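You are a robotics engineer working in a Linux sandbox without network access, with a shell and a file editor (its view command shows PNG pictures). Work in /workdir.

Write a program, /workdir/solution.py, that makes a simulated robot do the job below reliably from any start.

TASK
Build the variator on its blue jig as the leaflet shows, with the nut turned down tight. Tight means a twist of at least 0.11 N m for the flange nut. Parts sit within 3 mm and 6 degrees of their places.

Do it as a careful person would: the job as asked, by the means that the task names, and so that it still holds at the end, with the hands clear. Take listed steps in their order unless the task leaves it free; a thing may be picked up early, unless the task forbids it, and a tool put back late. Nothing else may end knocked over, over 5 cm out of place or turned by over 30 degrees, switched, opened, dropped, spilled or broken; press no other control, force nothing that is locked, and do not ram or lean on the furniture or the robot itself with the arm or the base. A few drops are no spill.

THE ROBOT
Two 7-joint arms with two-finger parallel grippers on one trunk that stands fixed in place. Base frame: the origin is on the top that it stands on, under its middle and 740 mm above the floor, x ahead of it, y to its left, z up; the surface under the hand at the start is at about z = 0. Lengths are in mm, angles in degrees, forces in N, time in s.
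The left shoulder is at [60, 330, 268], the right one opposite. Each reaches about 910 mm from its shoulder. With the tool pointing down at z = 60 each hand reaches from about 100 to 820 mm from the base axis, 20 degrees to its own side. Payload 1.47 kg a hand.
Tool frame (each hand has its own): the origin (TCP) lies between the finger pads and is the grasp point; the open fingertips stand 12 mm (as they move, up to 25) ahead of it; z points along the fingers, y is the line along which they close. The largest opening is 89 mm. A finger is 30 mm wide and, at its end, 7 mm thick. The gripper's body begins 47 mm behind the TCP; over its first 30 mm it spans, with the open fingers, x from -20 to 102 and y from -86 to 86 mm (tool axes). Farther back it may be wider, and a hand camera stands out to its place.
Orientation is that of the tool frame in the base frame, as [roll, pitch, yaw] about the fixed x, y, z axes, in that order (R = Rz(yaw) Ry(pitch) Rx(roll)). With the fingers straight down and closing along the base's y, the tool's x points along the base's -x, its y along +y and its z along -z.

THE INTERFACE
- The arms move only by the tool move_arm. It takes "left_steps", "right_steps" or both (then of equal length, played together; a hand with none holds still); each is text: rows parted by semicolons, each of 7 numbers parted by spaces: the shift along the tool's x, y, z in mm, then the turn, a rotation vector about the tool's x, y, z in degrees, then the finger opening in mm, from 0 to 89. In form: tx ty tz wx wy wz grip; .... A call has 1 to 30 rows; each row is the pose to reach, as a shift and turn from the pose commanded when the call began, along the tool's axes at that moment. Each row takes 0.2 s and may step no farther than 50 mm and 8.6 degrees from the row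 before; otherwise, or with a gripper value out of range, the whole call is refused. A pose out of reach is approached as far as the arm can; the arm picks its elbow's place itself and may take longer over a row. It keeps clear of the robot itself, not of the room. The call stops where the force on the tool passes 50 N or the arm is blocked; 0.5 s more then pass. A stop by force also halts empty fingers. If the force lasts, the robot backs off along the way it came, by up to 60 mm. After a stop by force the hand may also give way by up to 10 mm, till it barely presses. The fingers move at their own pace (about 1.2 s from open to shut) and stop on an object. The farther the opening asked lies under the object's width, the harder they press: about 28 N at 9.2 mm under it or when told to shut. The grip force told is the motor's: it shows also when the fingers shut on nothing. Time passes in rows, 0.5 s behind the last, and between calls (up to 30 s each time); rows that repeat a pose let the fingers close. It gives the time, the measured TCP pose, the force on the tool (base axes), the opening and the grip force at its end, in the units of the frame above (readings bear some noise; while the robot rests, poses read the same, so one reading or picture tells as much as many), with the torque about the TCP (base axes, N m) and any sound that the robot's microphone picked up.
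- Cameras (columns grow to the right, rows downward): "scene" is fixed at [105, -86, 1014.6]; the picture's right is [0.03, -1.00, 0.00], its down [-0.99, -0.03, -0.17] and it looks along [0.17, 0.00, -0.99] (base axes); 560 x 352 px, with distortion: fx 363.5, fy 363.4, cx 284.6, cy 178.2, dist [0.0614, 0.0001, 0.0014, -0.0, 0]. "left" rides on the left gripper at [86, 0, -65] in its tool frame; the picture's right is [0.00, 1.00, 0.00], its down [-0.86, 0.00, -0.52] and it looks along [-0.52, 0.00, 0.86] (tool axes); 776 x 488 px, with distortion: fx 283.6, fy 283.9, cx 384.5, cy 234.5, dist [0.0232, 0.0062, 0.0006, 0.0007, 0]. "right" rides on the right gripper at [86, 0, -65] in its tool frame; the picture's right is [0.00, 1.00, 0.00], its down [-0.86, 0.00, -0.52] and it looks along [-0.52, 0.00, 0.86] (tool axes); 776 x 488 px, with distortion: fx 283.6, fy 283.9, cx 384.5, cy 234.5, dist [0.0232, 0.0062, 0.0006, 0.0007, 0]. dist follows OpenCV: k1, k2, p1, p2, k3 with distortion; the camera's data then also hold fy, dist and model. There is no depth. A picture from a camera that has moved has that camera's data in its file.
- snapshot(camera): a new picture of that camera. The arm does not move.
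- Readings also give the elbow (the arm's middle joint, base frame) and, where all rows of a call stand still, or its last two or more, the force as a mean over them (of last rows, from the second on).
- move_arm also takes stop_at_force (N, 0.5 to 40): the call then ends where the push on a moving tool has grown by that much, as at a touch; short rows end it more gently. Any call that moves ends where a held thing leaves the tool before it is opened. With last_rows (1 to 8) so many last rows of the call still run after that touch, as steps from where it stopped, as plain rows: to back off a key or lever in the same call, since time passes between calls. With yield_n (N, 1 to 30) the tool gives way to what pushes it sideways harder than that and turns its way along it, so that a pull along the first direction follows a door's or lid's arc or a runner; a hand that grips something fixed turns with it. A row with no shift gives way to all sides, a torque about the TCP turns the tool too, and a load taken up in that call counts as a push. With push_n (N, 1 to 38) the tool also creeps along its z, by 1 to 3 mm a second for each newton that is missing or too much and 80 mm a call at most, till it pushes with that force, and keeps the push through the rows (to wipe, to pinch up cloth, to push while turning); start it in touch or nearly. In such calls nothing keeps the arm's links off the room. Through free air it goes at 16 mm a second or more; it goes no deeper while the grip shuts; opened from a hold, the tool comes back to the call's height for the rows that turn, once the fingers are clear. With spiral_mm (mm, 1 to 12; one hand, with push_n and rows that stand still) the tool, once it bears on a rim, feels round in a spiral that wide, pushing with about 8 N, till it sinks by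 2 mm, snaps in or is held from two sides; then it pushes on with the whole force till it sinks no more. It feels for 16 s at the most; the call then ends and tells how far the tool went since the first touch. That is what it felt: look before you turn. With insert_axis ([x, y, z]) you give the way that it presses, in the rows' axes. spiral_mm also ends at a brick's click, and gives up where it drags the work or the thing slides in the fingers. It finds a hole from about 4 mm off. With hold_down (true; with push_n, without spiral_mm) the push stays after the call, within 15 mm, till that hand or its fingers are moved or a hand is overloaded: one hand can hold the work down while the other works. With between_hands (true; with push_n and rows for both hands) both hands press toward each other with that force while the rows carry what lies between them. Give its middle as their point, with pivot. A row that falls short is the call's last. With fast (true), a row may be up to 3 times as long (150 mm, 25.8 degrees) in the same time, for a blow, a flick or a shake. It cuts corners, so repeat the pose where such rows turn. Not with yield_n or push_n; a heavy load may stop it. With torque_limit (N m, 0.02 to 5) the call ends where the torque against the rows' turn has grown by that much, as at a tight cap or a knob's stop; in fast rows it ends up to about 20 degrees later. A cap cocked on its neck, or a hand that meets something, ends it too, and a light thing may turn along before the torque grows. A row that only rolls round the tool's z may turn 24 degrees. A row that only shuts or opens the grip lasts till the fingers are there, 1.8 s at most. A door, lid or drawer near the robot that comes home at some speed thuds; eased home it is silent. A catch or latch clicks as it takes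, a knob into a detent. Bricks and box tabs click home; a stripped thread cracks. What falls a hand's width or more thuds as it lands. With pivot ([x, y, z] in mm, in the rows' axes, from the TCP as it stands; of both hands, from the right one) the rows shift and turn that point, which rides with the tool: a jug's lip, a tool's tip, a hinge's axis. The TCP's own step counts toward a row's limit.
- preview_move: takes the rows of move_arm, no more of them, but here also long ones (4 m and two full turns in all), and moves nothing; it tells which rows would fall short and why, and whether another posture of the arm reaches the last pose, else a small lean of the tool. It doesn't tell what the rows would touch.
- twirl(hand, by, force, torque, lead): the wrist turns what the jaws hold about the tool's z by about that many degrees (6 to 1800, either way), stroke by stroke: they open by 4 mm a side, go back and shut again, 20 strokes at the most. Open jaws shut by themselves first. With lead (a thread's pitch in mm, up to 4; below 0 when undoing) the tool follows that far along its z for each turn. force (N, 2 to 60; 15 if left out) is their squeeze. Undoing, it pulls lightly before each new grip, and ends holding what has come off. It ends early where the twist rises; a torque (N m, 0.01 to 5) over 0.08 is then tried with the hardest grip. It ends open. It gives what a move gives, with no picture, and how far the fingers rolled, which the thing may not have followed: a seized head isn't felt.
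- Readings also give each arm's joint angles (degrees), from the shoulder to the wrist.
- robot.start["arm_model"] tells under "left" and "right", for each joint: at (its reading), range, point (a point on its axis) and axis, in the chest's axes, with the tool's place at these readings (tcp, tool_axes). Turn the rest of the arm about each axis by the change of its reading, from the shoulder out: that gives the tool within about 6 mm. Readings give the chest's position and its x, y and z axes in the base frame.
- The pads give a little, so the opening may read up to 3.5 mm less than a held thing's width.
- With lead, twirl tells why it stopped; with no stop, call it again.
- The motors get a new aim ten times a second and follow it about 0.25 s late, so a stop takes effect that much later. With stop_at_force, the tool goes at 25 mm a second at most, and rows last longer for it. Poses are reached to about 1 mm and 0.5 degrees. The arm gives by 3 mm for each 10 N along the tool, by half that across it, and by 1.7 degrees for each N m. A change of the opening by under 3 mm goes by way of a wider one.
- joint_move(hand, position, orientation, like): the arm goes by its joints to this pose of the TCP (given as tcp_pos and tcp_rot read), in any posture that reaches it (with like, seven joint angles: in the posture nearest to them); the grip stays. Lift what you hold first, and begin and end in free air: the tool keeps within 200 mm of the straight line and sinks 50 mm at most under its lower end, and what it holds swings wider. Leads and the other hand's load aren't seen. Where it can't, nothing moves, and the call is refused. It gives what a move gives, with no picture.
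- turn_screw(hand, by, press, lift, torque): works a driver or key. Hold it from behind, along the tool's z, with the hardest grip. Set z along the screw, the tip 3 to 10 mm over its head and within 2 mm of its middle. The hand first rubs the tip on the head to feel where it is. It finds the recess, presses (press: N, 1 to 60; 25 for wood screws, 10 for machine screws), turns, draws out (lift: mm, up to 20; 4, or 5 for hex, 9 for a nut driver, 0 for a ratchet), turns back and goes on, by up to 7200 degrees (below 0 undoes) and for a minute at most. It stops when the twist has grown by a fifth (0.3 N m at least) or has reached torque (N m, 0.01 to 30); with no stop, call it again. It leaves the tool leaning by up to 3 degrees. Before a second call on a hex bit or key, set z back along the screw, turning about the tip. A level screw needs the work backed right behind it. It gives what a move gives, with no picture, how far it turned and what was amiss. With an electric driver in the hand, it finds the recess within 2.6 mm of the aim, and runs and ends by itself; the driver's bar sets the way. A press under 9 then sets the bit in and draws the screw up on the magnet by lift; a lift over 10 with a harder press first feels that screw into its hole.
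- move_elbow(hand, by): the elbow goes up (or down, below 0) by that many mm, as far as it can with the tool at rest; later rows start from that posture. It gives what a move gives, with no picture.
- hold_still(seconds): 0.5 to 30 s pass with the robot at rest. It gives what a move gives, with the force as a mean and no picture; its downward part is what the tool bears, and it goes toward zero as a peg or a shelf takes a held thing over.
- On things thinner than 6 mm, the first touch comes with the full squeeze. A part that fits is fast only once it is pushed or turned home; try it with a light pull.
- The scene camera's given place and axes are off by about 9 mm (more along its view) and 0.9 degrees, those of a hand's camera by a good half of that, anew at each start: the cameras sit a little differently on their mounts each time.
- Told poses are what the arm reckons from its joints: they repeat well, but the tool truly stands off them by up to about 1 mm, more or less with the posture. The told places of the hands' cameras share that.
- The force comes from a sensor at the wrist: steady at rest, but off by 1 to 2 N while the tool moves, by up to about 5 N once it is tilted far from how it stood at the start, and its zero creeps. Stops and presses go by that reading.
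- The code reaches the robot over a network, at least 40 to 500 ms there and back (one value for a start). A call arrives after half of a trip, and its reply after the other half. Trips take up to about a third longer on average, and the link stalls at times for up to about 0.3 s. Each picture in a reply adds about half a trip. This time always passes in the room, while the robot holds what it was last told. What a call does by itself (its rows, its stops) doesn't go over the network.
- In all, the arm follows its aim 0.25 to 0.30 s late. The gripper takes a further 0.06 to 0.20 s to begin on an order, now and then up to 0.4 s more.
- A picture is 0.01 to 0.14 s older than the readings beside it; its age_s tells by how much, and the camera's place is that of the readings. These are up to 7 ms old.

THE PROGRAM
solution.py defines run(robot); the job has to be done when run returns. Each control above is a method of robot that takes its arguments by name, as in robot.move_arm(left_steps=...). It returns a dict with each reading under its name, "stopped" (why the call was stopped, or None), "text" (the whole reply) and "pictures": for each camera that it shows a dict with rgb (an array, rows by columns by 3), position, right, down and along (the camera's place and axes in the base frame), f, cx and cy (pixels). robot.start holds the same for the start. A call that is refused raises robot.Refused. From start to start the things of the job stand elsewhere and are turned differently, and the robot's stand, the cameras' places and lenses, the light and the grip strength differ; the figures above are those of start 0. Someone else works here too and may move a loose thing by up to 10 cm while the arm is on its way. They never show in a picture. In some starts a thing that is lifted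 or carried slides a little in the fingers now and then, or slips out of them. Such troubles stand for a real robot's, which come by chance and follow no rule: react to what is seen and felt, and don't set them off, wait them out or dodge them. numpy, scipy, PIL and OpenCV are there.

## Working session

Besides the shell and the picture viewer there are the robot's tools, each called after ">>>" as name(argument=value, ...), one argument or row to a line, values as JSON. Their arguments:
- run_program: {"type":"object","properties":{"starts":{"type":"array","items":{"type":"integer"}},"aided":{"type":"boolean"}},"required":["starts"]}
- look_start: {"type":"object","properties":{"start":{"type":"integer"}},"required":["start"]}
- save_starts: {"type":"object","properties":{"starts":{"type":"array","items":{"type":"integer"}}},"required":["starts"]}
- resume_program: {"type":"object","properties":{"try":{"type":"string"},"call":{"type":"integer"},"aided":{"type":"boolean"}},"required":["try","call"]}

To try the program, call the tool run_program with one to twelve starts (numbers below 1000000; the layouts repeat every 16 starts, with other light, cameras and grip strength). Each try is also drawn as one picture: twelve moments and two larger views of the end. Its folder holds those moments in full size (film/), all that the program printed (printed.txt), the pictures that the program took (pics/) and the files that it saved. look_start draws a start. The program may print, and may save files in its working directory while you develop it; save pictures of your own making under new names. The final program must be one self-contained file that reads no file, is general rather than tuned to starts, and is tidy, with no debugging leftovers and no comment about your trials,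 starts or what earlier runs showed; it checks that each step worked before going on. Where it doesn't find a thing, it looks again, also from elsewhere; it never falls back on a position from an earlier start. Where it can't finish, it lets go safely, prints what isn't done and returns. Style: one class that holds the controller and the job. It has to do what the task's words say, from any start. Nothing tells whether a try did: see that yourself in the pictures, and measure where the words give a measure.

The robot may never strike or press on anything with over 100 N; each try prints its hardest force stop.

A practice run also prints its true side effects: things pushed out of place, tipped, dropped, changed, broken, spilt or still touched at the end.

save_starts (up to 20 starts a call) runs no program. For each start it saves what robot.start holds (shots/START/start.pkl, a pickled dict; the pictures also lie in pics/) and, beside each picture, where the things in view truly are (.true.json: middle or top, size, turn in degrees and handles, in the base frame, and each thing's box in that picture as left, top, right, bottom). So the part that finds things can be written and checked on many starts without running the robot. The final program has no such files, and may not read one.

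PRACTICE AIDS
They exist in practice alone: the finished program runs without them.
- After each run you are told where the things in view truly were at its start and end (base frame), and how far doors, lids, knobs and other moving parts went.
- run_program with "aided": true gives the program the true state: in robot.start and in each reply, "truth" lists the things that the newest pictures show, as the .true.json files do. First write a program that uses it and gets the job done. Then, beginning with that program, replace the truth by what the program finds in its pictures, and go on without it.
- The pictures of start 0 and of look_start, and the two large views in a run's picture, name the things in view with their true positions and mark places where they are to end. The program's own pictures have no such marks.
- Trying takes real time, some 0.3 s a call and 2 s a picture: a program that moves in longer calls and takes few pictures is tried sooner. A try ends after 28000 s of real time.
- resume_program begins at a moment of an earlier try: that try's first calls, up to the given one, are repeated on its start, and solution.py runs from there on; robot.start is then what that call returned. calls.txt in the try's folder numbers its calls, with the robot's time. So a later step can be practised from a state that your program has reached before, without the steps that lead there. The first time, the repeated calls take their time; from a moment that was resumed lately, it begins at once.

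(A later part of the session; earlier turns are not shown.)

```bash
cd /workdir/dev; sed -n 1,400p p7_builder.py
```

```text
# ---------------------------------------------------------------- the controller and the job

PARKING = {"left": (np.array([330.0, 400, 330]), downward(180)), "right": (np.array([400.0, -340, 380]), downward(180))}
LOOKOUTS = {"right": ((330, -390, 90), (430, -220, 180), (330, -150, 90), (170, -170, -10)),  # x, y, heading
            "left": ((330, 220, -90), (430, 100, 180), (330, 20, -90), (170, 120, 10))}
CAMERA = np.array([86.0, 0, -65])
SELF_MARGIN = 30  # the robot keeps its hands this far from its own columns


class Builder:
    def __init__(self, robot):
        self.robot, self.reading = robot, robot.start
        self.arms = {hand: make_arm(robot.start, hand) for hand in HANDS}
        self.aim = {hand: self.tool(hand) for hand in HANDS}
        self.opening = {hand: 89.0 for hand in HANDS}
        self.mounts = {}
        self.parked, self.trail = set(), {hand: [] for hand in HANDS}
        self.room = Record(wall=-490.0, jamb=120.0, left=220.0, leaflet=(485.0, -1000.0, 1000.0), battens=[])
        self.loose, self.fitted, self.held = [], [], None
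        self.failed, self.phantoms, self.spots = [], [], []
        self.leeway = 0  # by how much the margins are narrowed for a part that is otherwise out of reach
        self.rest = {hand: solve(arm, PARKING[hand], seed_postures(arm, PARKING[hand])[:1])[0][0]
                     for hand, arm in self.arms.items()}

    # ------------------------------------------------------------ readings

    def tool(self, hand):
        axes = Rotation.from_euler("xyz", self.reading[hand + "_tcp_rot"], degrees=True).as_matrix()
        return np.array(self.reading[hand + "_tcp_pos"], float), axes

    def joints(self, hand):
        return np.array(self.reading[hand + "_joint angles"], float)

    def width(self, hand):
        return self.reading[hand + "_grip_width"]

    def read(self, reply):
        """Takes in the reply to a move and gives why it stopped. An arm that has met the room keeps farther off."""
        self.reading, stopped = reply, reply["stopped"] or ""
        self.room.wall += 5 * ("something outside" in stopped)
        return stopped

    def look(self, hand):
        picture = self.robot.snapshot(camera=hand)["pictures"][hand]
        view = make_view(picture, hand, self.tool(hand), self.width(hand))
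        view.camera = remounted(view, self.mounts.get(hand, np.zeros(6)))
        return view

    def known(self, but=None):
        return [thing for thing in self.fitted + self.room.battens + self.loose if thing is not but]

    def last_fitted(self, kind):
        return [thing for thing in self.fitted if thing.kind == kind][-1]

    # ------------------------------------------------------------ clearance

    def room_gap(self, spheres):
        """How far spheres stay from the wall, the leaflet, the window's jamb and sill, and the camera post."""
        points = spheres[..., :3]
        x, y, z = np.moveaxis(points, -1, 0)
        front, right, left = self.room.leaflet
        leaflet = np.maximum.reduce([(front - x) * 0.866 + z * 0.5, right - y, y - left, z - 270])
        jamb, out = x - self.room.jamb, y - self.room.wall - 44
        gaps = [y - self.room.wall - np.clip(z - 60, 0, 6), leaflet - 3,
                rounded_gap(np.stack([abs(jamb) - 33, out, 205 - z], -1)),
                rounded_gap(np.stack([jamb, out, abs(z - 238) - 33], -1)),
                block_gap(points, block((0, 0), 115, 55)), block_gap(points, block((-30, 0), 1200, 25))]
        return (np.minimum.reduce(gaps) - spheres[..., 3]).min(-1) + self.leeway

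    def things_gap(self, spheres, but=None):
        bodies = [body for thing in self.known(but) for body in blocks_of(thing.kind, thing.pose)]
        return np.min([(block_gap(spheres[..., :3], body) - spheres[..., 3]).min(-1) for body in bodies], 0)

    def arm_gap(self, hand, postures, opening, floor, posture):
        """For each posture, how far the arm stays from the room, the table's things, a floor and the other arm."""
        arm, other = self.arms[hand], HANDS[hand == "right"]
        tcp, axes, _, _ = forward(arm, postures)
        own = hand_spheres(opening)
        if self.held and self.held.hand == hand:
            outline = place_points(self.held.hold, np.vstack([SHAPES[self.held.kind].edges[::8, :3], np.zeros(3)]))
            own = np.vstack([own, np.c_[outline, np.zeros(len(outline))]])
        own = np.dstack([own[:, :3] @ axes.transpose(0, 2, 1) + tcp[:, None], np.tile(own[:, 3], (len(tcp), 1))])
        links = link_spheres(arm, postures)
        spheres = np.hstack([links, own])
        low = (links[..., 2] - links[..., 3] - np.where(links[..., 1] > self.room.left, CARRY_HEIGHT, 5)).min(1)
        if (links[..., 2] - links[..., 3]).min() < CARRY_HEIGHT and self.fitted:
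            low = np.minimum(low, self.things_gap(links) - 5)
        tcp, axes, _, _ = forward(self.arms[other], posture[None])
        idle = np.vstack([link_spheres(self.arms[other], posture[None])[0], placed_spheres((tcp[0], axes[0]), 89)])
        large, idle = spheres[:, spheres[0, :, 3] > 10], idle[idle[:, 3] > 10]
        between = length(large[:, :, None, :3] - idle[:, :3]) - large[:, :, None, 3] - idle[:, 3]
        columns = [block_gap(spheres[:, 5:, :3], block(a.points[0], 320, 50)) - spheres[:, 5:, 3]
                   for a in self.arms.values()]
        return np.minimum.reduce([self.room_gap(spheres), between.min((1, 2)) - 22, np.min(columns, (0, 2)), low,
                                  (spheres[..., 2] - spheres[..., 3]).min(1) - floor])

    def postures(self, hand, poses, opening):
        """The postures for the first pose from which the others are in clear reach: (cost, posture), best first."""
        arm = self.arms[hand]
        starts, valid = solve(arm, poses[0], seed_postures(arm, poses[0]))
        starts = starts[valid][np.unique(np.round(starts[valid] / 5), axis=0, return_index=True)[1]]
        costs, postures = 0.15 * abs(starts[:, 2]), starts
        for pose in poses:
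            if len(starts):
                reached, valid = solve(arm, pose, postures)
                gaps = self.arm_gap(hand, reached, opening, -100, self.rest[HANDS[hand == "right"]])
                valid &= (gaps > 0) & (abs(reached - postures).max(1) < 60)
                slack = np.minimum(reached - arm.limits[0], arm.limits[1] - reached)
                costs = costs + (np.maximum(0, 25 - gaps) + 0.3 * np.maximum(0, 25 - slack).sum(1)) / len(poses)
                starts, postures, costs = starts[valid], reached[valid], costs[valid]
        costs = costs + 0.04 * abs(starts[:, 6]) + 0.03 * abs(starts[:, 4])
        return sorted(zip(costs, starts), key=first)

    def route(self, hand, goal):
        """Postures that lead clear of everything to the goal; none if there is no way."""
        now, arm = self.joints(hand), self.arms[hand]

        def gap(postures):
            return self.arm_gap(hand, postures, self.width(hand), CARRY_HEIGHT - 10, self.joints(HANDS[hand == "right"]))

        def is_free(a, b):
            return gap(np.linspace(a, b, 5 + int(abs(a - b).max() / 6))).min() >= least

        def pieces(a, b):
            """The robot keeps a leaning tool's lean while it turns, so such a way is given in short pieces."""
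            lean = np.degrees(np.arccos(np.clip(-forward(arm, np.array([a, b]))[1][:, 2, 2], -1, 1))).max()
            return list(np.linspace(a, b, 2 + int(abs(a - b)[6] * lean / 1800))[1:])

        def extended(ways, stop):
            return next(([way + [stop]] for way in ways[:1] + ways[1:][-3:] if is_free(way[-1], stop)), [])

        least = min(0, gap(np.array([now, goal])).min() - 2)
        if is_free(now, goal):
            return pieces(now, goal)
        random = np.random.default_rng(0)
        scatter = random.normal(size=(300, 7)) * random.random((300, 1)) * [30, 25, 40, 25, 15, 15, 10]
        stops = np.vstack([now + random.random((300, 7)) * (goal - now) + scatter, *self.trail[hand][-12:]])
        stops = np.clip(stops, arm.limits[0] + 3, arm.limits[1] - 3)
        outward, inward = [[now]], [[goal]]
        for stop in sorted(stops[gap(stops) >= least], key=lambda stop: length(stop - now) + length(stop - goal)):
            out, back = extended(outward, stop), extended(inward, stop)
            if out and back:
                return [piece for a, b in itertools.pairwise(out[0] + back[0][-2::-1]) for piece in pieces(a, b)]
            outward, inward = outward + out, inward + back
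        return []

    # ------------------------------------------------------------ motion

    def swing(self, hand, posture, pose=None):
        """Moves the joints to a posture, and the tool to its exact pose if one is given; tells whether they got there."""
        pose = pose or [values[0] for values in forward(self.arms[hand], posture[None])[:2]]
        try:
            self.read(self.robot.joint_move(
                hand=hand, position=pose[0].tolist(), like=posture.tolist(),
                orientation=Rotation.from_matrix(pose[1]).as_euler("xyz", degrees=True).tolist()))
        except self.robot.Refused:
            self.note("REFUSED", hand, posture, pose[0])  # DEV
            return False
        self.note("JM" if self.reading["stopped"] else "jm", hand, posture, self.joints(hand), self.reading["stopped"])  # DEV
        self.parked.discard(hand)
        self.trail[hand].append(self.joints(hand))
        arrived = length(self.tool(hand)[0] - pose[0]) < 3
        self.aim[hand] = tuple(pose) if arrived else self.tool(hand)
        return arrived

    def travel(self, hand, pose, onward=()):
        """Goes through free air to a pose, in a posture that also reaches the onward poses."""
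        now = self.joints(hand)
        options = self.postures(hand, [pose, *onward], self.opening[hand])
        for _, goal in sorted(options, key=lambda option: option[0] + 0.03 * abs(option[1] - now).sum())[:5]:
            stops = self.route(hand, goal)
            if stops and all(self.swing(hand, stop) for stop in stops[:-1]) and self.swing(hand, goal, pose):
                return True
            if "blocked" in (self.reading["stopped"] or ""):
                self.swing(hand, self.joints(hand) + 0.3 * (now - self.joints(hand)))
        self.note("no way", hand, pose[0], len(options))  # DEV
        return False

    def move(self, hand, pose=None, opening=None, step=30, **options):
        """Moves the tool in a straight line and tells whether it got there."""
        start, pose = self.aim[hand], pose or self.aim[hand]
        self.opening[hand] = float(np.clip(self.opening[hand] if opening is None else opening, 0, 89))
        shift, axes = compose(invert(start), pose)
        change = np.r_[shift, turn_vector(axes)]
        count = int(np.clip(np.ceil(max(length(shift) / step, length(change[3:]) / 8)), 1, 30))
        rows = [" ".join(f"{value:.3f}" for value in [*change * (k + 1) / count, self.opening[hand]]) for k in range(count)]
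        stopped = self.read(self.robot.move_arm(**{hand + "_steps": "; ".join(rows)}, **options))
        tool = self.tool(hand)
        if stopped and "stop_at_force" in options:
            way = pose[0] - start[0]
            share = np.clip((tool[0] - start[0]) @ way / (way @ way + 1e-9), 0, 1)
            pose = start[0] + share * way, start[1] @ turn(share * change[3:])
        self.aim[hand] = tool if "push_n" in options or length(tool[0] - pose[0]) > 3 else pose
        self.note("mv", hand, pose[0], tool[0] - pose[0], np.array(self.reading[hand + "_wrist_force"]), self.width(hand), stopped)  # DEV
        return not stopped and length(tool[0] - pose[0]) < 3

    def lift(self, hand):
        """Raises the hand to the carrying height, gently and straight up at first."""
        high = hovering(self.aim[hand], 0, self.held)
        if high[0][2] - self.aim[hand][0][2] > 30:
            self.move(hand, raised(aloof(self.aim[hand]), 20), step=8)
        self.move(hand, high, step=20)

    def park(self, hand):
        if hand not in self.parked and self.travel(hand, PARKING[hand]):
            self.parked.add(hand)
            self.rest[hand] = self.joints(hand)
        return hand in self.parked

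    # ------------------------------------------------------------ looking about

    def look_about(self, hand):
        self.park(HANDS[hand == "right"])
        views = []
        for x, y, heading in LOOKOUTS[hand]:
            axes = downward(heading, -15)
            if self.travel(hand, (np.array([x, y, 300]) - axes @ CAMERA, axes)):
                views.append(self.look(hand))
        return views

    def calibrate(self, hand, views):
        """Finds the jig and, from three more pictures of it, how the hand's camera sits."""
        for plate in blue_plates(views):
            own = [view for view in views if view.hand == hand]
            reach = bearing(plate[0] - self.arms[hand].points[0])
            for angle in (60, 180, 300):
                if self.travel(hand, (at_height(plate[0], 135), downward(reach + angle))):
                    views.append(self.look(hand))
                    own.append(views[-1])
            found = fit_mount(own, plate)
            if found:
                self.mounts[hand] = found[0]
                self.fitted = [Record(kind="jig", pose=found[1])]
                for view in own:
                    view.camera = remounted(view, found[0])
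                return
        raise RuntimeError("the jig is not found")

    def survey(self):
        if not self.park("left"):
            self.park("right")
        views = []
        for hand in HANDS:
            views += self.look_about(hand)
            self.calibrate(hand, views)
        self.room = read_room(views, self.room, self.fitted[0].pose[0])
        for kind in ("pulley", "ramp", "washer", "spacer", "bush", "nut", "roller", "guide"):
            self.loose += find_parts(views, self.room, kind, STEPS.count(kind), self.known())

    def look_down_at(self, spot):
        """Two pictures of a spot, from above and from the side."""
        views = []
        for hand in sorted(HANDS, key=lambda hand: hand in self.parked):
            reach = bearing(spot - self.arms[hand].points[0])
            self.park(HANDS[hand == "right"])
            for angle, back, lean in ((180, 20, -15), (90, 90, -15), (270, 90, -15), (180, 120, 0), (0, 90, -15),
                                      (215, 210, 15), (145, 210, 15), (180, 240, 20), (45, 210, 15), (315, 210, 15)):
                axes = downward(reach + angle, lean)
                eye = at_height(spot, 240) - spin(reach + angle)[:, 0] * back
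                if len(views) < 2 and self.travel(hand, (eye - axes @ CAMERA, axes)):
                    views.append(self.look(hand))
            if len(views) == 2:
                break
        return views

    def spot(self, kind, views, area=None):
        """Notes the likeliest part of a kind that the views show besides the known ones; tells whether there is one."""
        known = self.known() + [part for part in self.phantoms if part.kind == kind]
        parts = [part for tumbled in (False, True) if views
                 for part in find_parts(views, self.room, kind, 1, known, area, tumbled)]
        self.note("SEEK", kind, len(views), *[x for p in parts for x in (middle(kind, p.pose), p.pose[1][:, 2], p.merit)])  # DEV
        self.loose += sorted(parts, key=lambda part: part.merit)[-1:]
        return bool(parts)

    def seek(self, kind, near=None, views=()):
        """Looks for a part that is not where it was: in the given views, round a spot, then all over the table."""
        if near is not None and (self.spot(kind, views, (near, 120)) or self.spot(kind, self.look_down_at(near), (near, 200))):
            return True
        if kind == STEPS[len(self.fitted) - 1] != "nut":
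            views = self.look_down_at(self.fitted[0].pose[0])
            if any(self.is_seated(kind, view) for view in views):
                return True
        return self.spot(kind, [*views] + [view for hand in HANDS for view in self.look_about(hand)])

    # ------------------------------------------------------------ planning

    def plan(self, parts, goals):
        """The best part, hand and grip with which one of the goals for that grip can be reached, or None."""
        options = []
        for part in parts:
            for grip in grips(part.kind, part.pose):
                grip.goals = goals(grip)
                if not grip.goals:
                    continue
                spheres = placed_spheres(grip.tool, grip.opening)
                column = min((side_gap(spheres[:, :3], foot) - spheres[:, 3]).min() for foot in FEET[:2])
                gap = min(self.things_gap(spheres, part), self.room_gap(spheres), column - SELF_MARGIN + self.leeway)
                for hand in HANDS:
                    if gap > 0.3 and not any(other == hand and is_alike(tool, grip.tool) for other, tool in self.failed):
                        far = max(0, apart(grip.tool[0], self.arms[hand].points[0]) - 450) / 25
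                        cost = grip.cost + 3 * max(0, 8 - gap) + far + 4 * (hand in self.parked)
                        options.append((cost + grip.goals[0].cost, hand, grip, part))
        best, feasible = None, 0
        for cost, hand, grip, part in sorted(options, key=first):
            if best and (cost > best.cost or feasible > 12):
                break
            taking = self.postures(hand, [hovering(grip.tool), grip.tool], grip.opening)
            putting = self.reachable(hand, grip, grip.goals) if taking else []
            if putting:
                feasible += 1
                cost += taking[0][0] + putting[0][0] - grip.goals[0].cost
                if not best or cost < best.cost:
                    best = Record(cost=cost, hand=hand, grip=grip, part=part)
        if best:  # DEV
            self.note("PLAN", best.part.kind, goals.__name__, best.hand, best.cost, best.grip.tool[0], bearing(-best.grip.tool[1][:, 0]), np.degrees(np.arcsin(-best.grip.tool[1][2, 0])))  # DEV
        return best

    def reachable(self, hand, grip, goals, enough=3):
        """The first few goals that the hand reaches with a part in this grip: (cost, goal), best first."""
        found = []
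        for goal in goals[:16]:
            if len(found) < enough and (goal.base or self.things_gap(placed_spheres(goal.tool, grip.opening)) > 8):
                postures = self.postures(hand, [hovering(goal.tool, 0, grip), goal.tool], grip.opening)
                found += [(goal.cost + cost, goal) for cost, _ in postures[:1]]
        return sorted(found, key=first)

    def free_seats(self, kind):
        base, places = seats(kind)
        base, taken = self.last_fitted(base), [middle(kind, thing.pose) for thing in self.fitted if thing.kind == kind]
        return base, [place for place in places
                      if all(apart(centre, middle(kind, compose(base.pose, place))) > 12 for centre in taken)]

    def seat_goals(self, grip):
        """The tool poses that bring a part in this grip to a free seat."""
        if not grip.direct:
            return []
        base, places = self.free_seats(grip.kind)
        goals = []
        for place in places:
            tool = compose(raised(compose(base.pose, place), RELEASE.get(grip.kind, 0)), invert(grip.hold))
            goals.append(Record(tool=tool, base=base, place=place, cost=abs(wrap(bearing(tool[1][:, 0]))) / 60))
        return sorted(goals, key=lambda goal: goal.cost)

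    def free_spots(self):
        """Some places on bare wood, in easy reach and well away from everything."""
        points = map_points(0, 10).reshape(-1, 3)
        jig = self.fitted[0].pose[0]
        points = points[(apart(points, jig) > 130) & (apart(points, jig) < 260) & (points[:, 0] > 200)]
        bodies = [body for thing in self.known() for body in blocks_of(thing.kind, thing.pose)]
        room = np.min([side_gap(points, body) for body in bodies] + [map_value(self.room.bare, points)], 0)
        worth = np.minimum(room, 70) - apart(points, at_height((320, jig[1] / 2), 0)) / 10
        spots = []
        for point in points[np.argsort(-worth)]:
            if len(spots) < 3 and all(apart(point, spot) > 70 for spot in spots):
                spots.append(point)
        return spots

    def table_goals(self, grip):
        """The tool poses that set a part in this grip on a free spot, the right way up or, for the nut, halfway there."""
        stances = []
        for lean in (0, 10, -15, 20, -25, 30, -30, -45, -60, -70):
            tool = np.zeros(3), downward(0, lean)
            pose = compose(tool, grip.hold)
            low = min(underside(grip.kind, pose), fingertips(tool, grip.width)[:, 2].min() - 1)
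            drop, tilt = underside(grip.kind, pose) - low, tilt_of(grip.kind, pose[1])
            halfway = grip.kind == "nut" and abs(tilt - NUT_ON_SIDE) < 13
            if drop < 7 and (halfway or tilt < {"roller": 22, "nut": 35}.get(grip.kind, 8)):
                stances.append((2 * drop + tilt / 2 + abs(lean) / 10 + (lean / 25) ** 2,
                                at_height(-middle(grip.kind, pose), -low), tool[1]))
        if not stances:
            return []
        cost, offset, axes = min(stances, key=lambda stance: stance[0])
        return [Record(tool=(spot + spin(heading) @ offset, spin(heading) @ axes), base=None, spot=spot, cost=cost + rank + k)
                for k, heading in enumerate((180, 225, 135, 270, 90)) for rank, spot in enumerate(self.spots)]

    # ------------------------------------------------------------ taking and setting down

    def hover(self, hand, tool, grip=None):
        """Goes to where the camera looks down on a pose that the tool is to reach next."""
        self.park(HANDS[hand == "right"])
        onward = [hovering(tool, 0, grip), tool]
        leads = (60, 30, 0) if abs(tool[1][2, 2]) > 0.95 else (0,)
        return any(self.travel(hand, hovering(tool, ahead, grip), onward) for ahead in leads)

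    def sight(self, views, part, span):
        """Measures a loose part anew and tells whether it is there."""
        kind, others = part.kind, neighbours(self.known(part), part.pose[0])
        turns = SHAPES[kind].period > 0 or abs(part.pose[1][2, 2]) < 0.9
        poses = [centred(kind, middle(kind, part.pose), spin(angle) @ part.pose[1]) for angle in (0, -10, 10)[:1 + 2 * turns]]
        _, pose = search(views, kind, poses, span, others)
        level = underside(kind, pose) < 2 or side_gap(pose[0], blocks_of("jig", self.fitted[0].pose)[0]) < 0
        rise = 0 if len(views) == 1 else 0.2 if level else 1.5
        pose = refine(views, kind, pose, [1, 1, rise, 0, 0, 3 * turns], others)
        merit = score(views[-1:], kind, pose, others=others)[0]
        self.note("sight", kind, middle(kind, pose), bearing(pose[1][:, 0]), merit, show=(views[-1], [(kind, pose)], others))  # DEV
        if not is_plausible(views[-1:], kind, pose, merit + 0.1 * (len(views) > 1)):
            return False
        part.pose = pose
        return True
```

```bash
cd /workdir/dev; sed -n 400,720p p7_builder.py
```

```text
    def forget(self, part):
        """Drops a part from the list of loose ones, so that the next search passes over its place."""
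        self.loose = [other for other in self.loose if other is not part]
        self.phantoms.append(part)

    def follow(self, plan):
        """Lets the planned grip follow the part's newly measured pose."""
        old, kind = plan.grip, plan.part.kind
        plan.grip = min((grip for grip in grips(kind, plan.part.pose) if grip.direct == old.direct), default=old,
                        key=lambda grip: length(turn_vector(grip.tool[1].T @ old.tool[1]))
                        + length(middle(kind, grip.hold) - middle(kind, old.hold)))

    def approach(self, plan):
        """Brings the open fingers round a part, looking twice on the way."""
        hand, part, views = plan.hand, plan.part, []
        self.move(hand, opening=plan.grip.opening)
        if not self.hover(hand, plan.grip.tool):
            self.failed.append((hand, plan.grip.tool))
            return False
        for span in (7, 2):
            views.append(self.look(hand))
            if not self.sight(views, part, span):
                self.lift(hand)
                self.forget(part)
                self.seek(part.kind, part.pose[0], views[-1:])
                return False
            self.follow(plan)
            tool = plan.grip.tool
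            clear = blocks_of(part.kind, part.pose)[0].top - fingertips(tool, 17)[:, 2].min()
            way = [hovering(tool)] * (len(views) == 1) + [raised(aloof(tool), clear + 28)]
            if not all(self.move(hand, pose, stop_at_force=6) for pose in way):
                break
        else:
            if self.move(hand, aloof(tool), stop_at_force=4) and apart(aloof(tool)[0], tool[0]):
                self.move(hand, tool, step=3, stop_at_force=4)
            if length(self.tool(hand)[0] - tool[0]) < 2.2:
                return True
        self.note("BLOCKED", self.tool(hand)[0] - tool[0])  # DEV
        self.failed.append((hand, tool))
        self.lift(hand)
        return False

    def take(self, plan):
        hand, part = plan.hand, plan.part
        if not self.approach(plan):
            return False
        grip = plan.grip
        self.move(hand, opening=grip.width - 12)
        tool = self.tool(hand)
        centre = place_points(invert(tool), middle(part.kind, part.pose)) * [1, 0, 1]
        self.held = Record(kind=part.kind, hand=hand, width=grip.width, opening=grip.opening, direct=grip.direct,
                           origin=grip.tool, hold=centred(part.kind, centre, grip.hold[1]))
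        self.loose = [other for other in self.loose if other is not part]
        if self.is_holding():
            self.lift(hand)
            return True
        self.note("MISSED", self.width(hand))  # DEV
        self.failed.append((hand, grip.tool))
        self.phantoms += [part] * (len(self.failed) > 2)
        self.let_go()
        self.seek(part.kind, part.pose[0])
        return False

    def is_holding(self):
        return abs(self.width(self.held.hand) - self.held.width) < 3

    def let_go(self, by=8):
        hand, width = self.held.hand, self.held.width
        self.held = None
        self.move(hand, opening=max(width, self.width(hand)) + by)
        self.lift(hand)

    def recover(self):
        """Finds the part that has left the fingers."""
        kind, near = self.held.kind, 0.6 * self.held.origin[0] + 0.4 * self.tool(self.held.hand)[0]
        self.note("LOST", kind, near, self.width(self.held.hand))  # DEV
        self.let_go()
        self.phantoms = []
        self.seek(kind, near)

    def carry(self, goals):
        """Brings the held part over the best of the goals for its grip; gives that goal, or None."""
        hand = self.held.hand
        for _, goal in self.reachable(hand, self.held, goals(self.held), 6):
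            if not self.is_holding():
                return None
            if self.hover(hand, goal.tool, self.held):
                return goal if self.is_holding() else None
        return None

    def set_down(self):
        """Sets the held part on a free spot of the table, or else where it was taken."""
        held = self.held
        self.spots = self.free_spots()
        while True:
            goal = self.carry(self.table_goals)
            tool = goal.tool if goal else held.origin
            self.failed += [] if goal else [(held.hand, tool)]
            if not goal and self.is_holding() and not self.hover(held.hand, tool, held):
                tool = at_height(self.aim[held.hand][0], tool[0][2]), self.aim[held.hand][1]
            way = (hovering(tool, 0, held), 6), (raised(tool, 12), 6), (raised(tool, -2), 3)
            all(self.is_holding() and self.move(held.hand, pose, stop_at_force=force) for pose, force in way)
            if not goal or not self.is_holding() or length(self.tool(held.hand)[0] - tool[0]) < 6:
                break
            self.spots = [spot for spot in self.spots if spot is not goal.spot]
            self.lift(held.hand)
        if not self.is_holding():
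            return self.recover()
        pose = compose(self.tool(held.hand), held.hold)
        self.let_go()
        if tilt_of(held.kind, pose[1]) < 40:
            self.loose.append(Record(kind=held.kind, pose=at_rest(held.kind, pose) if goal else pose))
        else:
            self.seek(held.kind, pose[0])

    def shift(self, parts):
        """Moves one of the parts to a free spot; tells whether there was a way to try."""
        if not parts:
            return False
        self.spots = self.free_spots()
        plan = self.plan(parts, self.table_goals)
        if plan and self.take(plan):
            self.set_down()
        return plan is not None

    # ------------------------------------------------------------ fitting

    def measure_hold(self, view):
        """Finds how the held part now sits between the fingers."""
        held, axes = self.held, view.tool[1]
        centre, pose = place_points(view.tool, middle(held.kind, held.hold)), compose(view.tool, held.hold)
        across = unit(np.cross(axes[:, 1], centre - view.camera[0]))
        steps = np.array([(a, b) for a in np.arange(-6, 6.1, 0.4) for b in (-0.8, -0.4, 0, 0.4, 0.8)])
        shifts = steps @ [across, axes[:, 1]]
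        shift = shifts[np.argmax(score([view], held.kind, pose, shifts) - 0.01 * abs(steps[:, 0]))]
        slid = length(shift) > 1.5
        pose = refine([view], held.kind, (pose[0] + shift, pose[1]), [1.5, 0.4, 1.5 if slid else 0.3, 0, 3 * slid, 1],
                      frame=axes, reaches=(2, 1.5))
        merit = score([view], held.kind, pose)[0]
        self.note("hold", middle(held.kind, compose(invert(view.tool), pose)) - middle(held.kind, held.hold), turn_vector(axes.T @ pose[1] @ held.hold[1].T), merit, show=(view, [(held.kind, pose)], ()))  # DEV
        held.hold = compose(invert(view.tool), pose)
        return merit > 0.3

    def measure_fitted(self, view, part):
        """Measures a fitted part anew: it has play on the shaft and turns freely."""
        kind, others = part.kind, [(thing.kind, thing.pose) for thing in self.fitted if thing is not part]
        if self.held:
            others.append((self.held.kind, compose(view.tool, self.held.hold)))
        _, (place, axes) = search([view], kind, [part.pose], 2.5, others)
        pose = max(((place, spin(angle) @ axes) for angle in np.arange(-12, 12.1, 0.75)),
                   key=lambda pose: score([view], kind, pose, others=others)[0])
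        before = part.pose  # DEV
        part.pose = refine([view], kind, pose, [1, 1, 0.5, 0, 0, 1], others, (2, 1.5))
        self.note("base", part.kind, part.pose[0], part.pose[0] - before[0], bearing(part.pose[1][:, 0]), score([view], part.kind, part.pose, others=others)[0], show=(view, [(part.kind, part.pose)], others))  # DEV

    def line_up(self, goal):
        """Measures the held part and its seat in one picture; gives the tool's poses on the way in, if it is held well."""
        held, view = self.held, self.look(self.held.hand)
        if not self.measure_hold(view):
            return []
        hold = held.hold
        if held.kind == "nut" and (apart(middle("nut", hold), UP) > 2 or abs(hold[1][2, 2]) < np.cos(np.radians(3))):
            return []
        if held.kind == "roller":
            hold = ROLLER_HOLD[0] + LEFT * middle("roller", hold)[1], ROLLER_HOLD[1]
        self.measure_fitted(view, goal.base)
        seat = compose(goal.base.pose, goal.place)
        stages = [raised(seat, RELEASE.get(held.kind, 0))]
        if held.kind == "guide":
            ramp = self.last_fitted("ramp")
            self.measure_fitted(view, ramp)
            notch = min((compose(ramp.pose, place)[0] for place in seats("guide")[1]), key=lambda p: apart(p, seat[0]))
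            self.note("notch", (notch - seat[0]) @ seat[1])  # DEV
            aside = seat[1][:, 1] * ((notch - seat[0]) @ seat[1][:, 1])
            rib, notch = (0, 1) if length(aside) > 1 else (0.5, 0.5)
            stages = [(seat[0] + rib * aside + 11 * UP, seat[1]), (seat[0] + notch * aside, seat[1])]
        return [compose(stage, invert(hold)) for stage in stages]

    def press_in(self, tool, firmly):
        """Lowers the held part to a pose, feeling for the way if it lands on an edge; tells whether it got there."""
        hand, kind = self.held.hand, self.held.kind
        on_shaft, allowed = kind not in ("roller", "guide"), 1.5 if kind in ("roller", "nut") else 2.5
        for x, y in [(0, 0)] + ([] if on_shaft else [(0, 0.6), (0, -0.6), (-0.7, 0), (0.7, 0), (0, 1.2), (0, -1.2)]):
            aim = tool[0] + tool[1] @ [x, y, 0], tool[1]
            self.move(hand, (at_height(aim[0], self.aim[hand][0][2] + 3 * bool(x or y)), aim[1]))
            self.move(hand, raised(aim, -3 * firmly), stop_at_force=8 if on_shaft else 5)
            short = self.tool(hand)[0][2] - tool[0][2]
            self.note("short", kind, x, y, short)  # DEV
            if short < allowed or not self.is_holding():
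                break
        if on_shaft and short >= allowed and self.is_holding():
            self.move(hand, push_n=8, spiral_mm=3, insert_axis=(tool[1].T @ -UP).tolist())
            short = self.tool(hand)[0][2] - tool[0][2]
            self.note("SPIRAL", kind, short)  # DEV
        return short < allowed and self.is_holding()

    def tighten(self, hand):
        """Turns the nut down until the twist reaches the asked torque twice running; tells whether it is down and tight."""
        bottom, firm = self.tool(hand)[0][2] - RELEASE["nut"], 0
        for _ in range(7):
            stopped = self.read(self.robot.twirl(hand=hand, by=1800, lead=1.25, torque=0.22))
            self.aim[hand] = self.tool(hand)
            self.note("twirl", self.tool(hand)[0], self.tool(hand)[0][2] - bottom, self.reading["fingers rolled"], self.reading["stopped"])  # DEV
            firm = firm + 1 if "torque" in stopped else 0
            if firm == 2 or self.tool(hand)[0][2] < bottom - 4:
                break
        return firm == 2 and self.tool(hand)[0][2] < bottom + 2.5

    def is_seated(self, kind, view):
        """Notes a part as fitted if the picture shows it on one of its free seats."""
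        base, places = self.free_seats(kind)
        if base.kind == "pulley":
            self.measure_fitted(view, base)
        others, places = [(thing.kind, thing.pose) for thing in self.fitted], [compose(base.pose, place) for place in places]
        poses = [centred(kind, middle(kind, seat), spin(angle) @ seat[1]) for seat in places[:6] for angle in (0, -5, 5)]
        merit, pose = search([view], kind, poses, 2, others)
        off = min(apart(middle(kind, pose), middle(kind, seat)) for seat in places)
        self.note("seated", kind, middle(kind, pose), off, bearing(pose[1][:, 0]), merit, show=(view, [(kind, pose)], others))  # DEV
        least, reach = {"roller": (0.6, 5), "guide": (0.3, 3.5)}.get(kind, (0.45, 3))
        if merit > least and off < reach and has_tone(view, kind, pose):
            self.fitted.append(Record(kind=kind, pose=pose))
            return True
        return False

    def release(self):
        """Lets go of a part on its seat, the nut once it is tight, and looks whether it sits there."""
        hand, kind = self.held.hand, self.held.kind
        firm = kind != "nut" or self.tighten(hand)
        self.let_go(3 if kind == "roller" else 6)
        if not firm:
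            raise RuntimeError("the nut does not turn down tight")
        self.move(hand, hovering(self.aim[hand], 50 * (kind != "roller")), opening=70)
        if not self.is_seated(kind, self.look(hand)):
            self.note("NOT SEATED", kind)  # DEV
            jig = self.fitted[0].pose[0]
            views = self.look_down_at(jig)
            if not any(self.is_seated(kind, view) for view in views):
                self.seek(kind, jig, views)

    def insert(self):
        """Brings the held part to a seat; where it will not go in, it is set down to be taken anew."""
        for _ in range(3):
            goal = self.carry(self.seat_goals)
            stages = goal and self.line_up(goal)
            if not stages:
                break
            if all(self.press_in(tool, tool is stages[-1] and self.held.kind != "roller") for tool in stages):
                return self.release()
            self.note("JAM", self.held.kind)  # DEV
            self.lift(self.held.hand)
        self.set_down() if self.is_holding() else self.recover()

    # ------------------------------------------------------------ the job

    def in_the_way(self, kind):
        """The loose parts that lie where the pulley will be, or on a part of this kind."""
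        jig, wanted = self.fitted[0].pose[0], [part for part in self.loose if part.kind == kind]
        early = STEPS.index(kind) <= STEPS.index("pulley")
        return [part for part in self.loose if part.kind != kind and (
            (early and part.kind != "pulley" and apart(middle(part.kind, part.pose), jig) < 62 + SHAPES[part.kind].radius)
            or any(side_gap(middle(part.kind, part.pose), blocks_of(kind, other.pose)[0]) < 2 for other in wanted))]

    def beside(self, parts):
        """The other loose parts that lie near these."""
        return [other for other in self.loose if other.kind != parts[0].kind
                and any(apart(other.pose[0], part.pose[0]) < 45 + SHAPES[other.kind].radius for part in parts)]

    def fit(self, kind):
        """Fits one part of a kind, clearing the way for it or turning it first where that is needed."""
        self.failed, self.phantoms, self.leeway, count = [], [], 0, len(self.fitted)
        for _ in range(20):
            if len(self.fitted) > count:
                return
            parts = [part for part in self.loose if part.kind == kind]
            if not parts:
                if not self.seek(kind):
                    if not self.phantoms:
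                        raise RuntimeError(f"no {kind} is found")
                    self.failed, self.phantoms = [], []
            elif not self.shift(self.in_the_way(kind)):
                plan = self.plan(parts, self.seat_goals)
                if plan:
                    if self.take(plan):
                        self.insert()
                elif not (self.shift(parts) or self.shift(self.beside(parts))):
                    self.note("OUT OF REACH", kind)  # DEV
                    for part in parts if self.leeway else ():
                        self.forget(part)
                    self.leeway = 3
        raise RuntimeError(f"the {kind} does not get to its place")

    def build(self):
        try:
            self.survey()
            for kind in STEPS[len(self.fitted) - 1:]:
                self.checkpoint()  # DEV
                self.fit(kind)
            self.checkpoint()  # DEV
            print("The variator is built and its nut is tight.")
        except (RuntimeError, self.robot.Refused) as error:
            print(f"Stopped: {error}. Not done: {', '.join(STEPS[len(self.fitted[1:]):])}.")
            if self.held:
                self.set_down()
        for hand in HANDS:
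            self.park(hand)


def run(robot):
    Builder(robot).build()
```

```bash
cd /workdir/dev; cat p4_arm.py p6_grips.py dev_tail.py vw.py crops.py pick.py; ls; ls ../runs | tail -30; df -h /workdir
```

```text
# ---------------------------------------------------------------- the arms

def make_arm(start, hand):
    model = start["arm_model"][hand]
    chest = np.array(start["chest position"], float), np.array(start["chest axes"], float).T
    return Record(at=np.array(model["at"]), limits=np.array(model["range"]).T,
                  points=place_points(chest, np.array(model["point"])), axes=unit(np.array(model["axis"]) @ chest[1].T),
                  tool=compose(chest, (np.array(model["tcp"]), np.array(model["tool_axes"]).T)))


def forward(arm, postures):
    """For each posture: the tool's place and axes, and the joints' points and axes."""
    steps = turn((arm.axes * (postures - arm.at)[..., None]).reshape(-1, 3)).reshape(-1, 7, 3, 3)
    shift, rotation = np.zeros((len(steps), 3)), np.tile(np.eye(3), (len(steps), 1, 1))
    points, axes = [], []
    for k in range(7):
        points.append(rotation @ arm.points[k] + shift)
        axes.append(rotation @ arm.axes[k])
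        rotation = rotation @ steps[:, k]
        shift = points[-1] - rotation @ arm.points[k]
    return rotation @ arm.tool[0] + shift, rotation @ arm.tool[1], np.stack(points, 1), np.stack(axes, 1)


def solve(arm, pose, seeds):
    """Postures near the seeds that reach the pose with the third joint kept, and which of them are valid."""
    postures, moving = np.array(seeds, float), [0, 1, 3, 4, 5, 6]
    for _ in range(30):
        tcp, rotation, points, axes = forward(arm, postures)
        error = np.c_[pose[0] - tcp, 5 * turn_vector(pose[1] @ rotation.transpose(0, 2, 1))]
        if length(error).max() < 0.1:
            break
        columns = np.dstack([np.radians(np.cross(axes, tcp[:, None] - points)), 5 * axes])[:, moving]
        normal = columns @ columns.transpose(0, 2, 1) + 0.01 * np.eye(6)
        step = np.linalg.solve(normal, columns @ error[..., None])[..., 0]
        postures[:, moving] += step * np.minimum(1, 25 / (abs(step).max(1, keepdims=True) + 1e-9))
    postures = wrap(postures - arm.limits.mean(0)) + arm.limits.mean(0)
    inside = ((postures > arm.limits[0] + 3) & (postures < arm.limits[1] - 3)).all(1)
    return postures, inside & (length(error) < 0.5)


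def seed_postures(arm, pose):
    reach = bearing(pose[0] - 230 * pose[1][:, 2] - arm.points[0]) * np.sign(arm.axes[0, 2])
    twist = wrap(bearing(pose[1][:, 1]) - 90 - 180) * np.sign(arm.axes[0, 2])
    return np.array([[reach - 0.8 * swing, 10, swing, 130, roll, 50, wrap(reach - twist)]
                     for swing in (0, 20, -20, 40, -40, 65, -65, 90) for roll in (0, 80, -80)])


def hand_spheres(opening):
    """Spheres (x, y, z, radius) in the tool's frame that fill the gripper and its camera."""
    tip, half = tip_depth(opening), opening / 2
    finger = [(x, half + 3.5, tip - back, 3.5) for x in (-12, -4, 4, 12) for back in (3.5, 11, 19, 27, 35)]
    finger += [(x, half + 8.5, tip - back, 4.5) for x in (-4, 4) for back in (13.5, 22)]
    finger += [(0, half + 10, tip - 36, 11), (0, half + 14, tip - 54, 19), (0, half / 2 + 42, -68, 22)]
    body = [(0, 0, -72, 25), (0, 28, -72, 25), (44, 0, -72, 24), (84, 7, -69, 23), (55, 0, -100, 32),
            (0, 14, -112, 42), (0, 0, -150, 47)]
    return np.array([(x, side * y, z, r) for x, y, z, r in finger + body for side in (1, -1) if y or side > 0])


def link_spheres(arm, postures):
    """Spheres round the links for each posture: five for the upper arm, then those from the elbow on."""
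    _, _, points, axes = forward(arm, postures)
    shoulder, upper, elbow, wrist, flange = (points[:, k] for k in (1, 2, 3, 4, 6))
    axes = axes * np.sign(arm.axes[0, 2])  # the arms are mirror images
    links = ((shoulder, upper, axes[:, 1], ((0, 0, 50), (0, 78, 56), (0.35, 68, 60), (0.7, 10, 56), (1, 0, 56))),
             (elbow, wrist, axes[:, 3], ((0, 0, 56), (0, -66, 58), (0.2, -70, 59), (0.42, -62, 57), (0.45, 0, 54))),
             (wrist, wrist - 150 * axes[:, 4], axes[:, 5], ((0, 5, 48), (0, -68, 48), (0.4, -66, 44), (0.8, -15, 50))),
             (flange, flange - 118 * axes[:, 6], axes[:, 5], ((0.35, 0, 48), (0.7, 0, 48), (1, 0, 46))))
    return np.stack([np.c_[start + along * (end - start) + aside * axis, np.full(len(start), radius)]
                     for start, end, axis, spheres in links for along, aside, radius in spheres], 1)


def placed_spheres(tool, opening):
    spheres = hand_spheres(opening)
    return np.c_[place_points(tool, spheres[:, :3]), spheres[:, 3]]


# ---------------------------------------------------------------- grips and seats

STEPS = ("spacer", "bush", "pulley") + ("roller",) * 6 + ("ramp",) + ("guide",) * 3 + ("washer", "nut")
CARRY_HEIGHT = 95  # what the hand carries passes over the jig's shaft

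# On an upright part: the width between the fingers, the height of the grip and that of the fingertips.
GRIPS = {"spacer": (34, 5, 1), "bush": (24, 32, 24), "pulley": (34, 20, 15.8), "roller": (18, 8, 2),
         "ramp": (36.8, 16, 10.5), "guide": (12, 15.5, 11.5), "washer": (28, 4, 0.9), "nut": (18.7, 9, 3.5)}

# A roller is held by its end faces at one corner of the fingers, which lean so that they pass between hub and rim.
ROLLER_HOLD = centred("roller", np.array([-10.3, 0, tip_depth(14) + 3]), turn(AHEAD * 90))
ROLLER_LEAN = -25
RELEASE = {"roller": 5.3, "nut": 8}  # how high over its seat a part is when the hand has brought it there


def tilt_of(kind, axes):
    """By how much a part is tilted from how it stands in the variator."""
    tilt = np.degrees(np.arccos(np.clip(axes[2, 2], -1, 1)))
    return tilt if kind in ("pulley", "ramp", "nut") else abs(wrap(tilt - 90 * (kind == "roller"), 180))


def at_rest(kind, pose):
    """The pose into which a part that is let go nearly the right way up settles on the table."""
    if kind == "roller":
        return centred(kind, at_height(middle(kind, pose), 9), spin(bearing(pose[1][:, 2]) + 90) @ turn(AHEAD * 90))
    return at_height(middle(kind, pose), 0), spin(bearing(pose[1][:, 0]))


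def fingertips(tool, width):
    return place_points(tool, np.array([[x, 0, tip_depth(width)] for x in (-15, 15)]))


def underside(kind, pose):
    return min(place_points(pose, SHAPES[kind].edges[:, :3])[:, 2].min(), pose[0][2])


def grips(kind, pose):
    """The ways to take a part. With a direct one it can go straight to its seat; a skew one turns it as it shuts."""
    centre, axis, floor = middle(kind, pose), pose[1][:, 2], underside(kind, pose)
    if kind == "roller" and tilt_of(kind, pose[1]) < 20:
        for side, lean in itertools.product((90, -90), (-55, -40, -25, -10, 0, 15)):
            axes = downward(bearing(axis) + side, lean)
            tool = centre - axes @ middle(kind, ROLLER_HOLD), axes
            yield Record(kind=kind, tool=tool, hold=ROLLER_HOLD, width=14, direct=True, opening=23,
                         cost=abs(lean - ROLLER_LEAN) / 4)
    upright = abs(axis[2]) > 0.9
    width, band, low = GRIPS[kind]
    point, start, faces = at_height(centre, floor + band), bearing(pose[1][:, 0]), {"guide": 90, "nut": 60}.get(kind, 15)
    if not upright:
        point, low, start, faces = centre, 1.5, bearing(axis), 90 if kind == "roller" else 180
    if kind == "nut" and axis[2] < 0.9:
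        point, width, faces = pose[0] + 1.2 * axis, 2 * SHAPES[kind].radius, 15 if upright else 180
    leans = (0, -15, -30, -45) + (() if kind in ("pulley", "ramp") else (10, 20, 30, -60, -70))
    for angle, lean, x in itertools.product(range(0, 360, 15), leans, (0, -9, 9, -12.5, 12.5)):
        skew, slope = wrap(angle, faces), np.radians(lean)
        lowest = floor + (min(low, band - 13) if lean and upright and kind in ("bush", "guide") else low)
        depth = (point[2] - lowest - 15 * abs(np.sin(slope)) + x * np.sin(slope)) / np.cos(slope)
        if depth > (-1 if lean < -65 else 1.5) and abs(skew) < 31:
            axes = downward(start + angle, lean)
            across = 14 if kind == "roller" and not upright and abs(wrap(angle, 180)) > 45 else width
            tool = point - axes @ [x, 0, tip_depth(across) - min(depth, 8)], axes
            hold = compose(invert(tool), centred(kind, centre, spin(skew) @ pose[1]))
            direct = lean == x == skew == 0 and tilt_of(kind, pose[1]) < 20 and kind != "roller"
            direct &= kind != "guide" or hold[1][0, 0] > 0.9
            yield Record(kind=kind, tool=tool, hold=hold, width=across, direct=direct,
                         opening=across + (6 if kind == "pulley" else 9) + (not upright) * abs(skew) / 7,
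                         cost=abs(lean) / 4 + abs(x) / 3 + abs(skew) / 2 + 2 * max(0, 4 - depth))


def seats(kind):
    """The part that a kind is lined up with, and its seats in that part's frame."""
    if kind == "roller":
        return "pulley", [centred(kind, spin(angle) @ [27, 0, 15], downward(angle + 180, ROLLER_LEAN) @ ROLLER_HOLD[1])
                          for angle in range(30, 360, 60)]
    if kind == "guide":
        return "pulley", [(spin(angle) @ [37.4, 0, 18], spin(angle)) for angle in range(0, 360, 120)]
    base, z, angles = {"spacer": ("jig", 16, range(0, 360, 15)), "bush": ("jig", 22, range(0, 360, 15)),
                       "pulley": ("jig", 22, (60, 180, 300)), "ramp": ("pulley", 22, (0, 120, 240)),
                       "washer": ("ramp", 21, range(0, 360, 15)), "nut": ("ramp", 25.5, range(0, 360, 15))}[kind]
    return base, [(UP * z, spin(angle)) for angle in angles]


def aloof(tool):
    """The tool drawn back along its fingers' plane if it is close to an arm's column."""
    outward = min((at_height(tool[0] - foot.centre, 0) for foot in FEET[:2]), key=length)
    back = unit(at_height(tool[1][:, 0], 0))
    return tool[0] + back * np.sign(back @ outward) * max(0, 118 - length(outward)), tool[1]


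def hovering(tool, ahead=0.0, grip=None):
    """The tool lifted to the carrying height, and moved ahead so that the camera looks down on what it left."""
    low = fingertips(tool, 17)[:, 2].min()
    if grip:
        low = min(low, underside(grip.kind, compose(tool, grip.hold)))
    return aloof((tool[0] + UP * (CARRY_HEIGHT - low) - unit(at_height(tool[1][:, 0], 0)) * ahead, tool[1]))


def is_alike(a, b):
    return length(a[0] - b[0]) < 15 and length(turn_vector(a[1].T @ b[1])) < 20




# ================= development layer
import pickle, os, traceback, time
np.set_printoptions(suppress=True, precision=2, linewidth=220)
RESUME = None
STOP_AFTER = 99
class Counter:
    def __init__(s, robot, n=0): s.r, s.n, s.start, s.Refused = robot, n, robot.start, robot.Refused
    def __getattr__(s, name):
        f = getattr(s.r, name)
        def g(**k):
            r = f(**k); s.last = r; s.n += 1
            return r
        return g
def _fmt(a):
    if isinstance(a, (float, np.floating)): return '%.2f' % a
    if isinstance(a, np.ndarray): return '[' + ' '.join(('%.2f' if len(a) < 7 else '%.0f') % x for x in a.ravel()) + ']'
    return str(a).replace('\n', ' | ')
def _crop(view, items, others, n=360):
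    kind, pose = items[0]; c = middle(kind, pose); half = max(24, SHAPES[kind].radius * 1.35)
    u0, v0 = project(view, c); s = n / 2 / (half * view.focal[0] / max(30, (c - view.camera[0]) @ view.camera[1][:, 2]))
    rgb = (view.tones * np.float32(0.001)) ** 2
    im = cv2.warpAffine(rgb, np.array([[s, 0, n / 2 - s * u0], [0, s, n / 2 - s * v0]]), (n, n), flags=cv2.INTER_CUBIC)
    im = (np.clip(im / np.percentile(rgb, 99.7), 0, 1) ** 0.7 * 255).astype(np.uint8).copy()
    for kind, pose in items:
        for u, v in project(view, place_points(pose, visible_edges(view, kind, pose, others)[0])).reshape(-1, 2):
            cv2.circle(im, (int((s * (u - u0) + n / 2) * 16), int((s * (v - v0) + n / 2) * 16)), 14, (255, 0, 0), -1, cv2.LINE_AA, 4)
    return im
def note(self, *a, show=None):
    line = '%d %.0fs ' % (self.robot.n, self.reading['t']) + ' '.join(_fmt(x) for x in a)
    with open('log.txt', 'a') as f: f.write(line + '\n')
    if a[0].isupper() and a[0] != 'PLAN': print(line[:160])
    if show:
        im = _crop(*show); cv2.putText(im, '%d %s' % (show[0].n, a[0]), (4, 16), 0, 0.55, (0, 255, 0), 1, cv2.LINE_AA)
        os.makedirs('crops', exist_ok=True); self.shown = getattr(self, 'shown', 0) + 1
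        cv2.imwrite('c_%04d_%03d_%s.jpg' % (self.robot.n, self.shown, a[0].replace(' ', '_')), im[:, :, ::-1])
def checkpoint(self):
    state = {k: v for k, v in self.__dict__.items() if k not in ('robot', 'reading')}
    if 'bare' in self.room.__dict__: self.room.bare = self.room.bare.astype(np.float16)
    pickle.dump(state, open('state_%d.pk' % self.robot.n, 'wb'))
    self.note('checkpoint', len(self.fitted) - 1)
    if len(self.fitted) - 1 >= STOP_AFTER: raise SystemExit
_look = Builder.look
def look(self, hand):
    view = _look(self, hand); view.n = self.robot.n; r = self.robot.last
    pickle.dump(dict(picture={k: (cv2.imencode('.png', v)[1] if k == 'rgb' else v) for k, v in r['pictures'][hand].items()}, hand=hand, tool=view.tool, opening=view.opening, camera=view.camera,
                     truth=r.get('truth'), fitted=self.fitted, loose=self.loose, held=self.held), open('v_%04d.pk' % view.n, 'wb'))
    return view
Builder.note, Builder.checkpoint, Builder.look = note, checkpoint, look
def run(robot):
    b = Builder(Counter(robot)) if not RESUME else Builder.__new__(Builder)
    if RESUME:
        b.__dict__.update(pickle.load(open('/workdir/runs/%s/state_%d.pk' % RESUME[:2], 'rb'))); b.robot = Counter(robot, RESUME[-1]); b.reading = robot.start; Builder.survey = lambda self: None
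        b.leeway = 0; b.__dict__.setdefault('trail', {h: [] for h in HANDS})
        if len(RESUME) > 2: b.aim = {h: b.tool(h) for h in HANDS}; b.opening = {h: b.width(h) for h in HANDS}; b.parked = set()
    try: EXPERIMENT(b) if 'EXPERIMENT' in globals() else b.build()
    except SystemExit: pass
    except Exception: print(traceback.format_exc()[-700:])
    import resource
    print('fitted', len(b.fitted) - 1, 't', b.reading['t'], 'calls', b.robot.n, 'MB', resource.getrusage(0).ru_maxrss // 1024)
from lib import *
import sys,time
np.set_printoptions(suppress=True,precision=2,linewidth=190)
NAMES={'spacer ring':'spacer','pulley bush':'bush','pulley half':'pulley','ramp plate':'ramp','roller weight':'roller','slide guide':'guide','thick washer':'washer','flange nut':'nut','grooved batten':'batten','variator leaflet':'leaflet'}
def vload(f):
    d=pickle.load(open(f,'rb')); p=dict(d['picture']); p['rgb']=cv2.imdecode(p['rgb'],-1)
    v=make_view(p,d['hand'],d['tool'],d['opening']); v.camera=d['camera']; v.truth=d['truth'] or []; v.fitted=d['fitted']; v.loose=d['loose']; v.held=d['held']; v.name=f.split('/')[-2]+':'+f[-7:-3]
    return v
def vfiles(pat,test=lambda d:True):
    for f in sorted(glob.glob('/workdir/runs/%s/v_*.pk'%pat)):
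        if test(pickle.load(open(f,'rb'))): yield f
def tru(v,kind): return [t for t in v.truth if NAMES.get(t['name'])==kind]
import sys,glob,cv2,numpy as np
from geo import grid
d=glob.glob('/workdir/runs/'+sys.argv[1]+'*')[0]; lo=int(sys.argv[2]) if len(sys.argv)>2 else 0; hi=int(sys.argv[3]) if len(sys.argv)>3 else 9999
fs=[f for f in sorted(glob.glob(d+'/c_*.jpg')) if lo<=int(f.split('/')[-1].split('_')[1])<=hi and (len(sys.argv)<5 or any(k in f for k in sys.argv[4:]))]
ims=[cv2.imread(f) for f in fs][:24]
if len(ims)>8: ims=[cv2.resize(i,(270,270),interpolation=cv2.INTER_AREA) for i in ims]
cv2.imwrite('a.png',grid(ims,4 if len(ims)<=8 else 5 if len(ims)<=20 else 6))
import sys,glob,cv2
from geo import grid
fs=[]
for a in sys.argv[1:]:
    r,n,*k=a.split(':'); fs+=[f for f in sorted(glob.glob('/workdir/runs/%s/c_%04d_*'%(r,int(n)))) if not k or k[0] in f]
ims=[cv2.imread(f) for f in fs]
if len(ims)>8: ims=[cv2.resize(i,(270,270),interpolation=cv2.INTER_AREA) for i in ims]
cv2.imwrite('a.png',grid(ims,4 if len(ims)<=8 else 5))
a.png
b.png
ba.py
base.py
c.png
c1.py
cal003.pk
census0.pk
census1.pk
census10.pk
census11.pk
census12.pk
census13.pk
census14.pk
census15.pk
census2.pk
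census3.pk
census4.pk
census5.pk
census6.pk
census7.pk
census8.pk
census9.pk
crops.py
det0.pk
det1.pk
dev_tail.py
dry.py
dry.sh
e1.py
e2.py
e3.py
e4.py
e5.py
ed.py
fake.py
geo.py
jm.py
kin.py
lib.py
m1.py
m2.py
m3.py
m4.py
meas.py
mk.sh
mounts.pk
o0.txt
o1.txt
ov.py
p1_geometry.py
p2_shapes.py
p3_vision.py
p4_arm.py
p5_map.py
p6_grips.py
p7_builder.py
pick.py
prof
scenes0.png
scenes1.png
stats.py
t1.py
t10.py
t11.py
t12.py
t13.py
t14.py
t15.py
t16.py
t17.py
t18.py
t19.py
t2.py
t20.py
t21.py
t22.py
t23.py
t24.py
t25.py
t26.py
t27.py
t28.py
t29.py
t3.py
t30.py
t31.py
t32.py
t33.py
t4.py
t5.py
t6.py
t7.py
t8.py
t9.py
tones.pk
vw.py
x1.py
x2.py
014_start6
014_start7
014_start9
020_start1
021_start12
021_start14
021_start15
021_start18
021_start5
021_start6
021_start7
021_start9
022_start12
022_start14
022_start15
022_start18
022_start29
022_start6
022_start7
022_start9
023_start18
024_start18
025_start33
025_start34
025_start35
025_start36
025_start37
025_start41
025_start6
025_start7
Filesystem      Size  Used Avail Use% Mounted on
/dev/vda        252G  6.2G   75G   8% /
```

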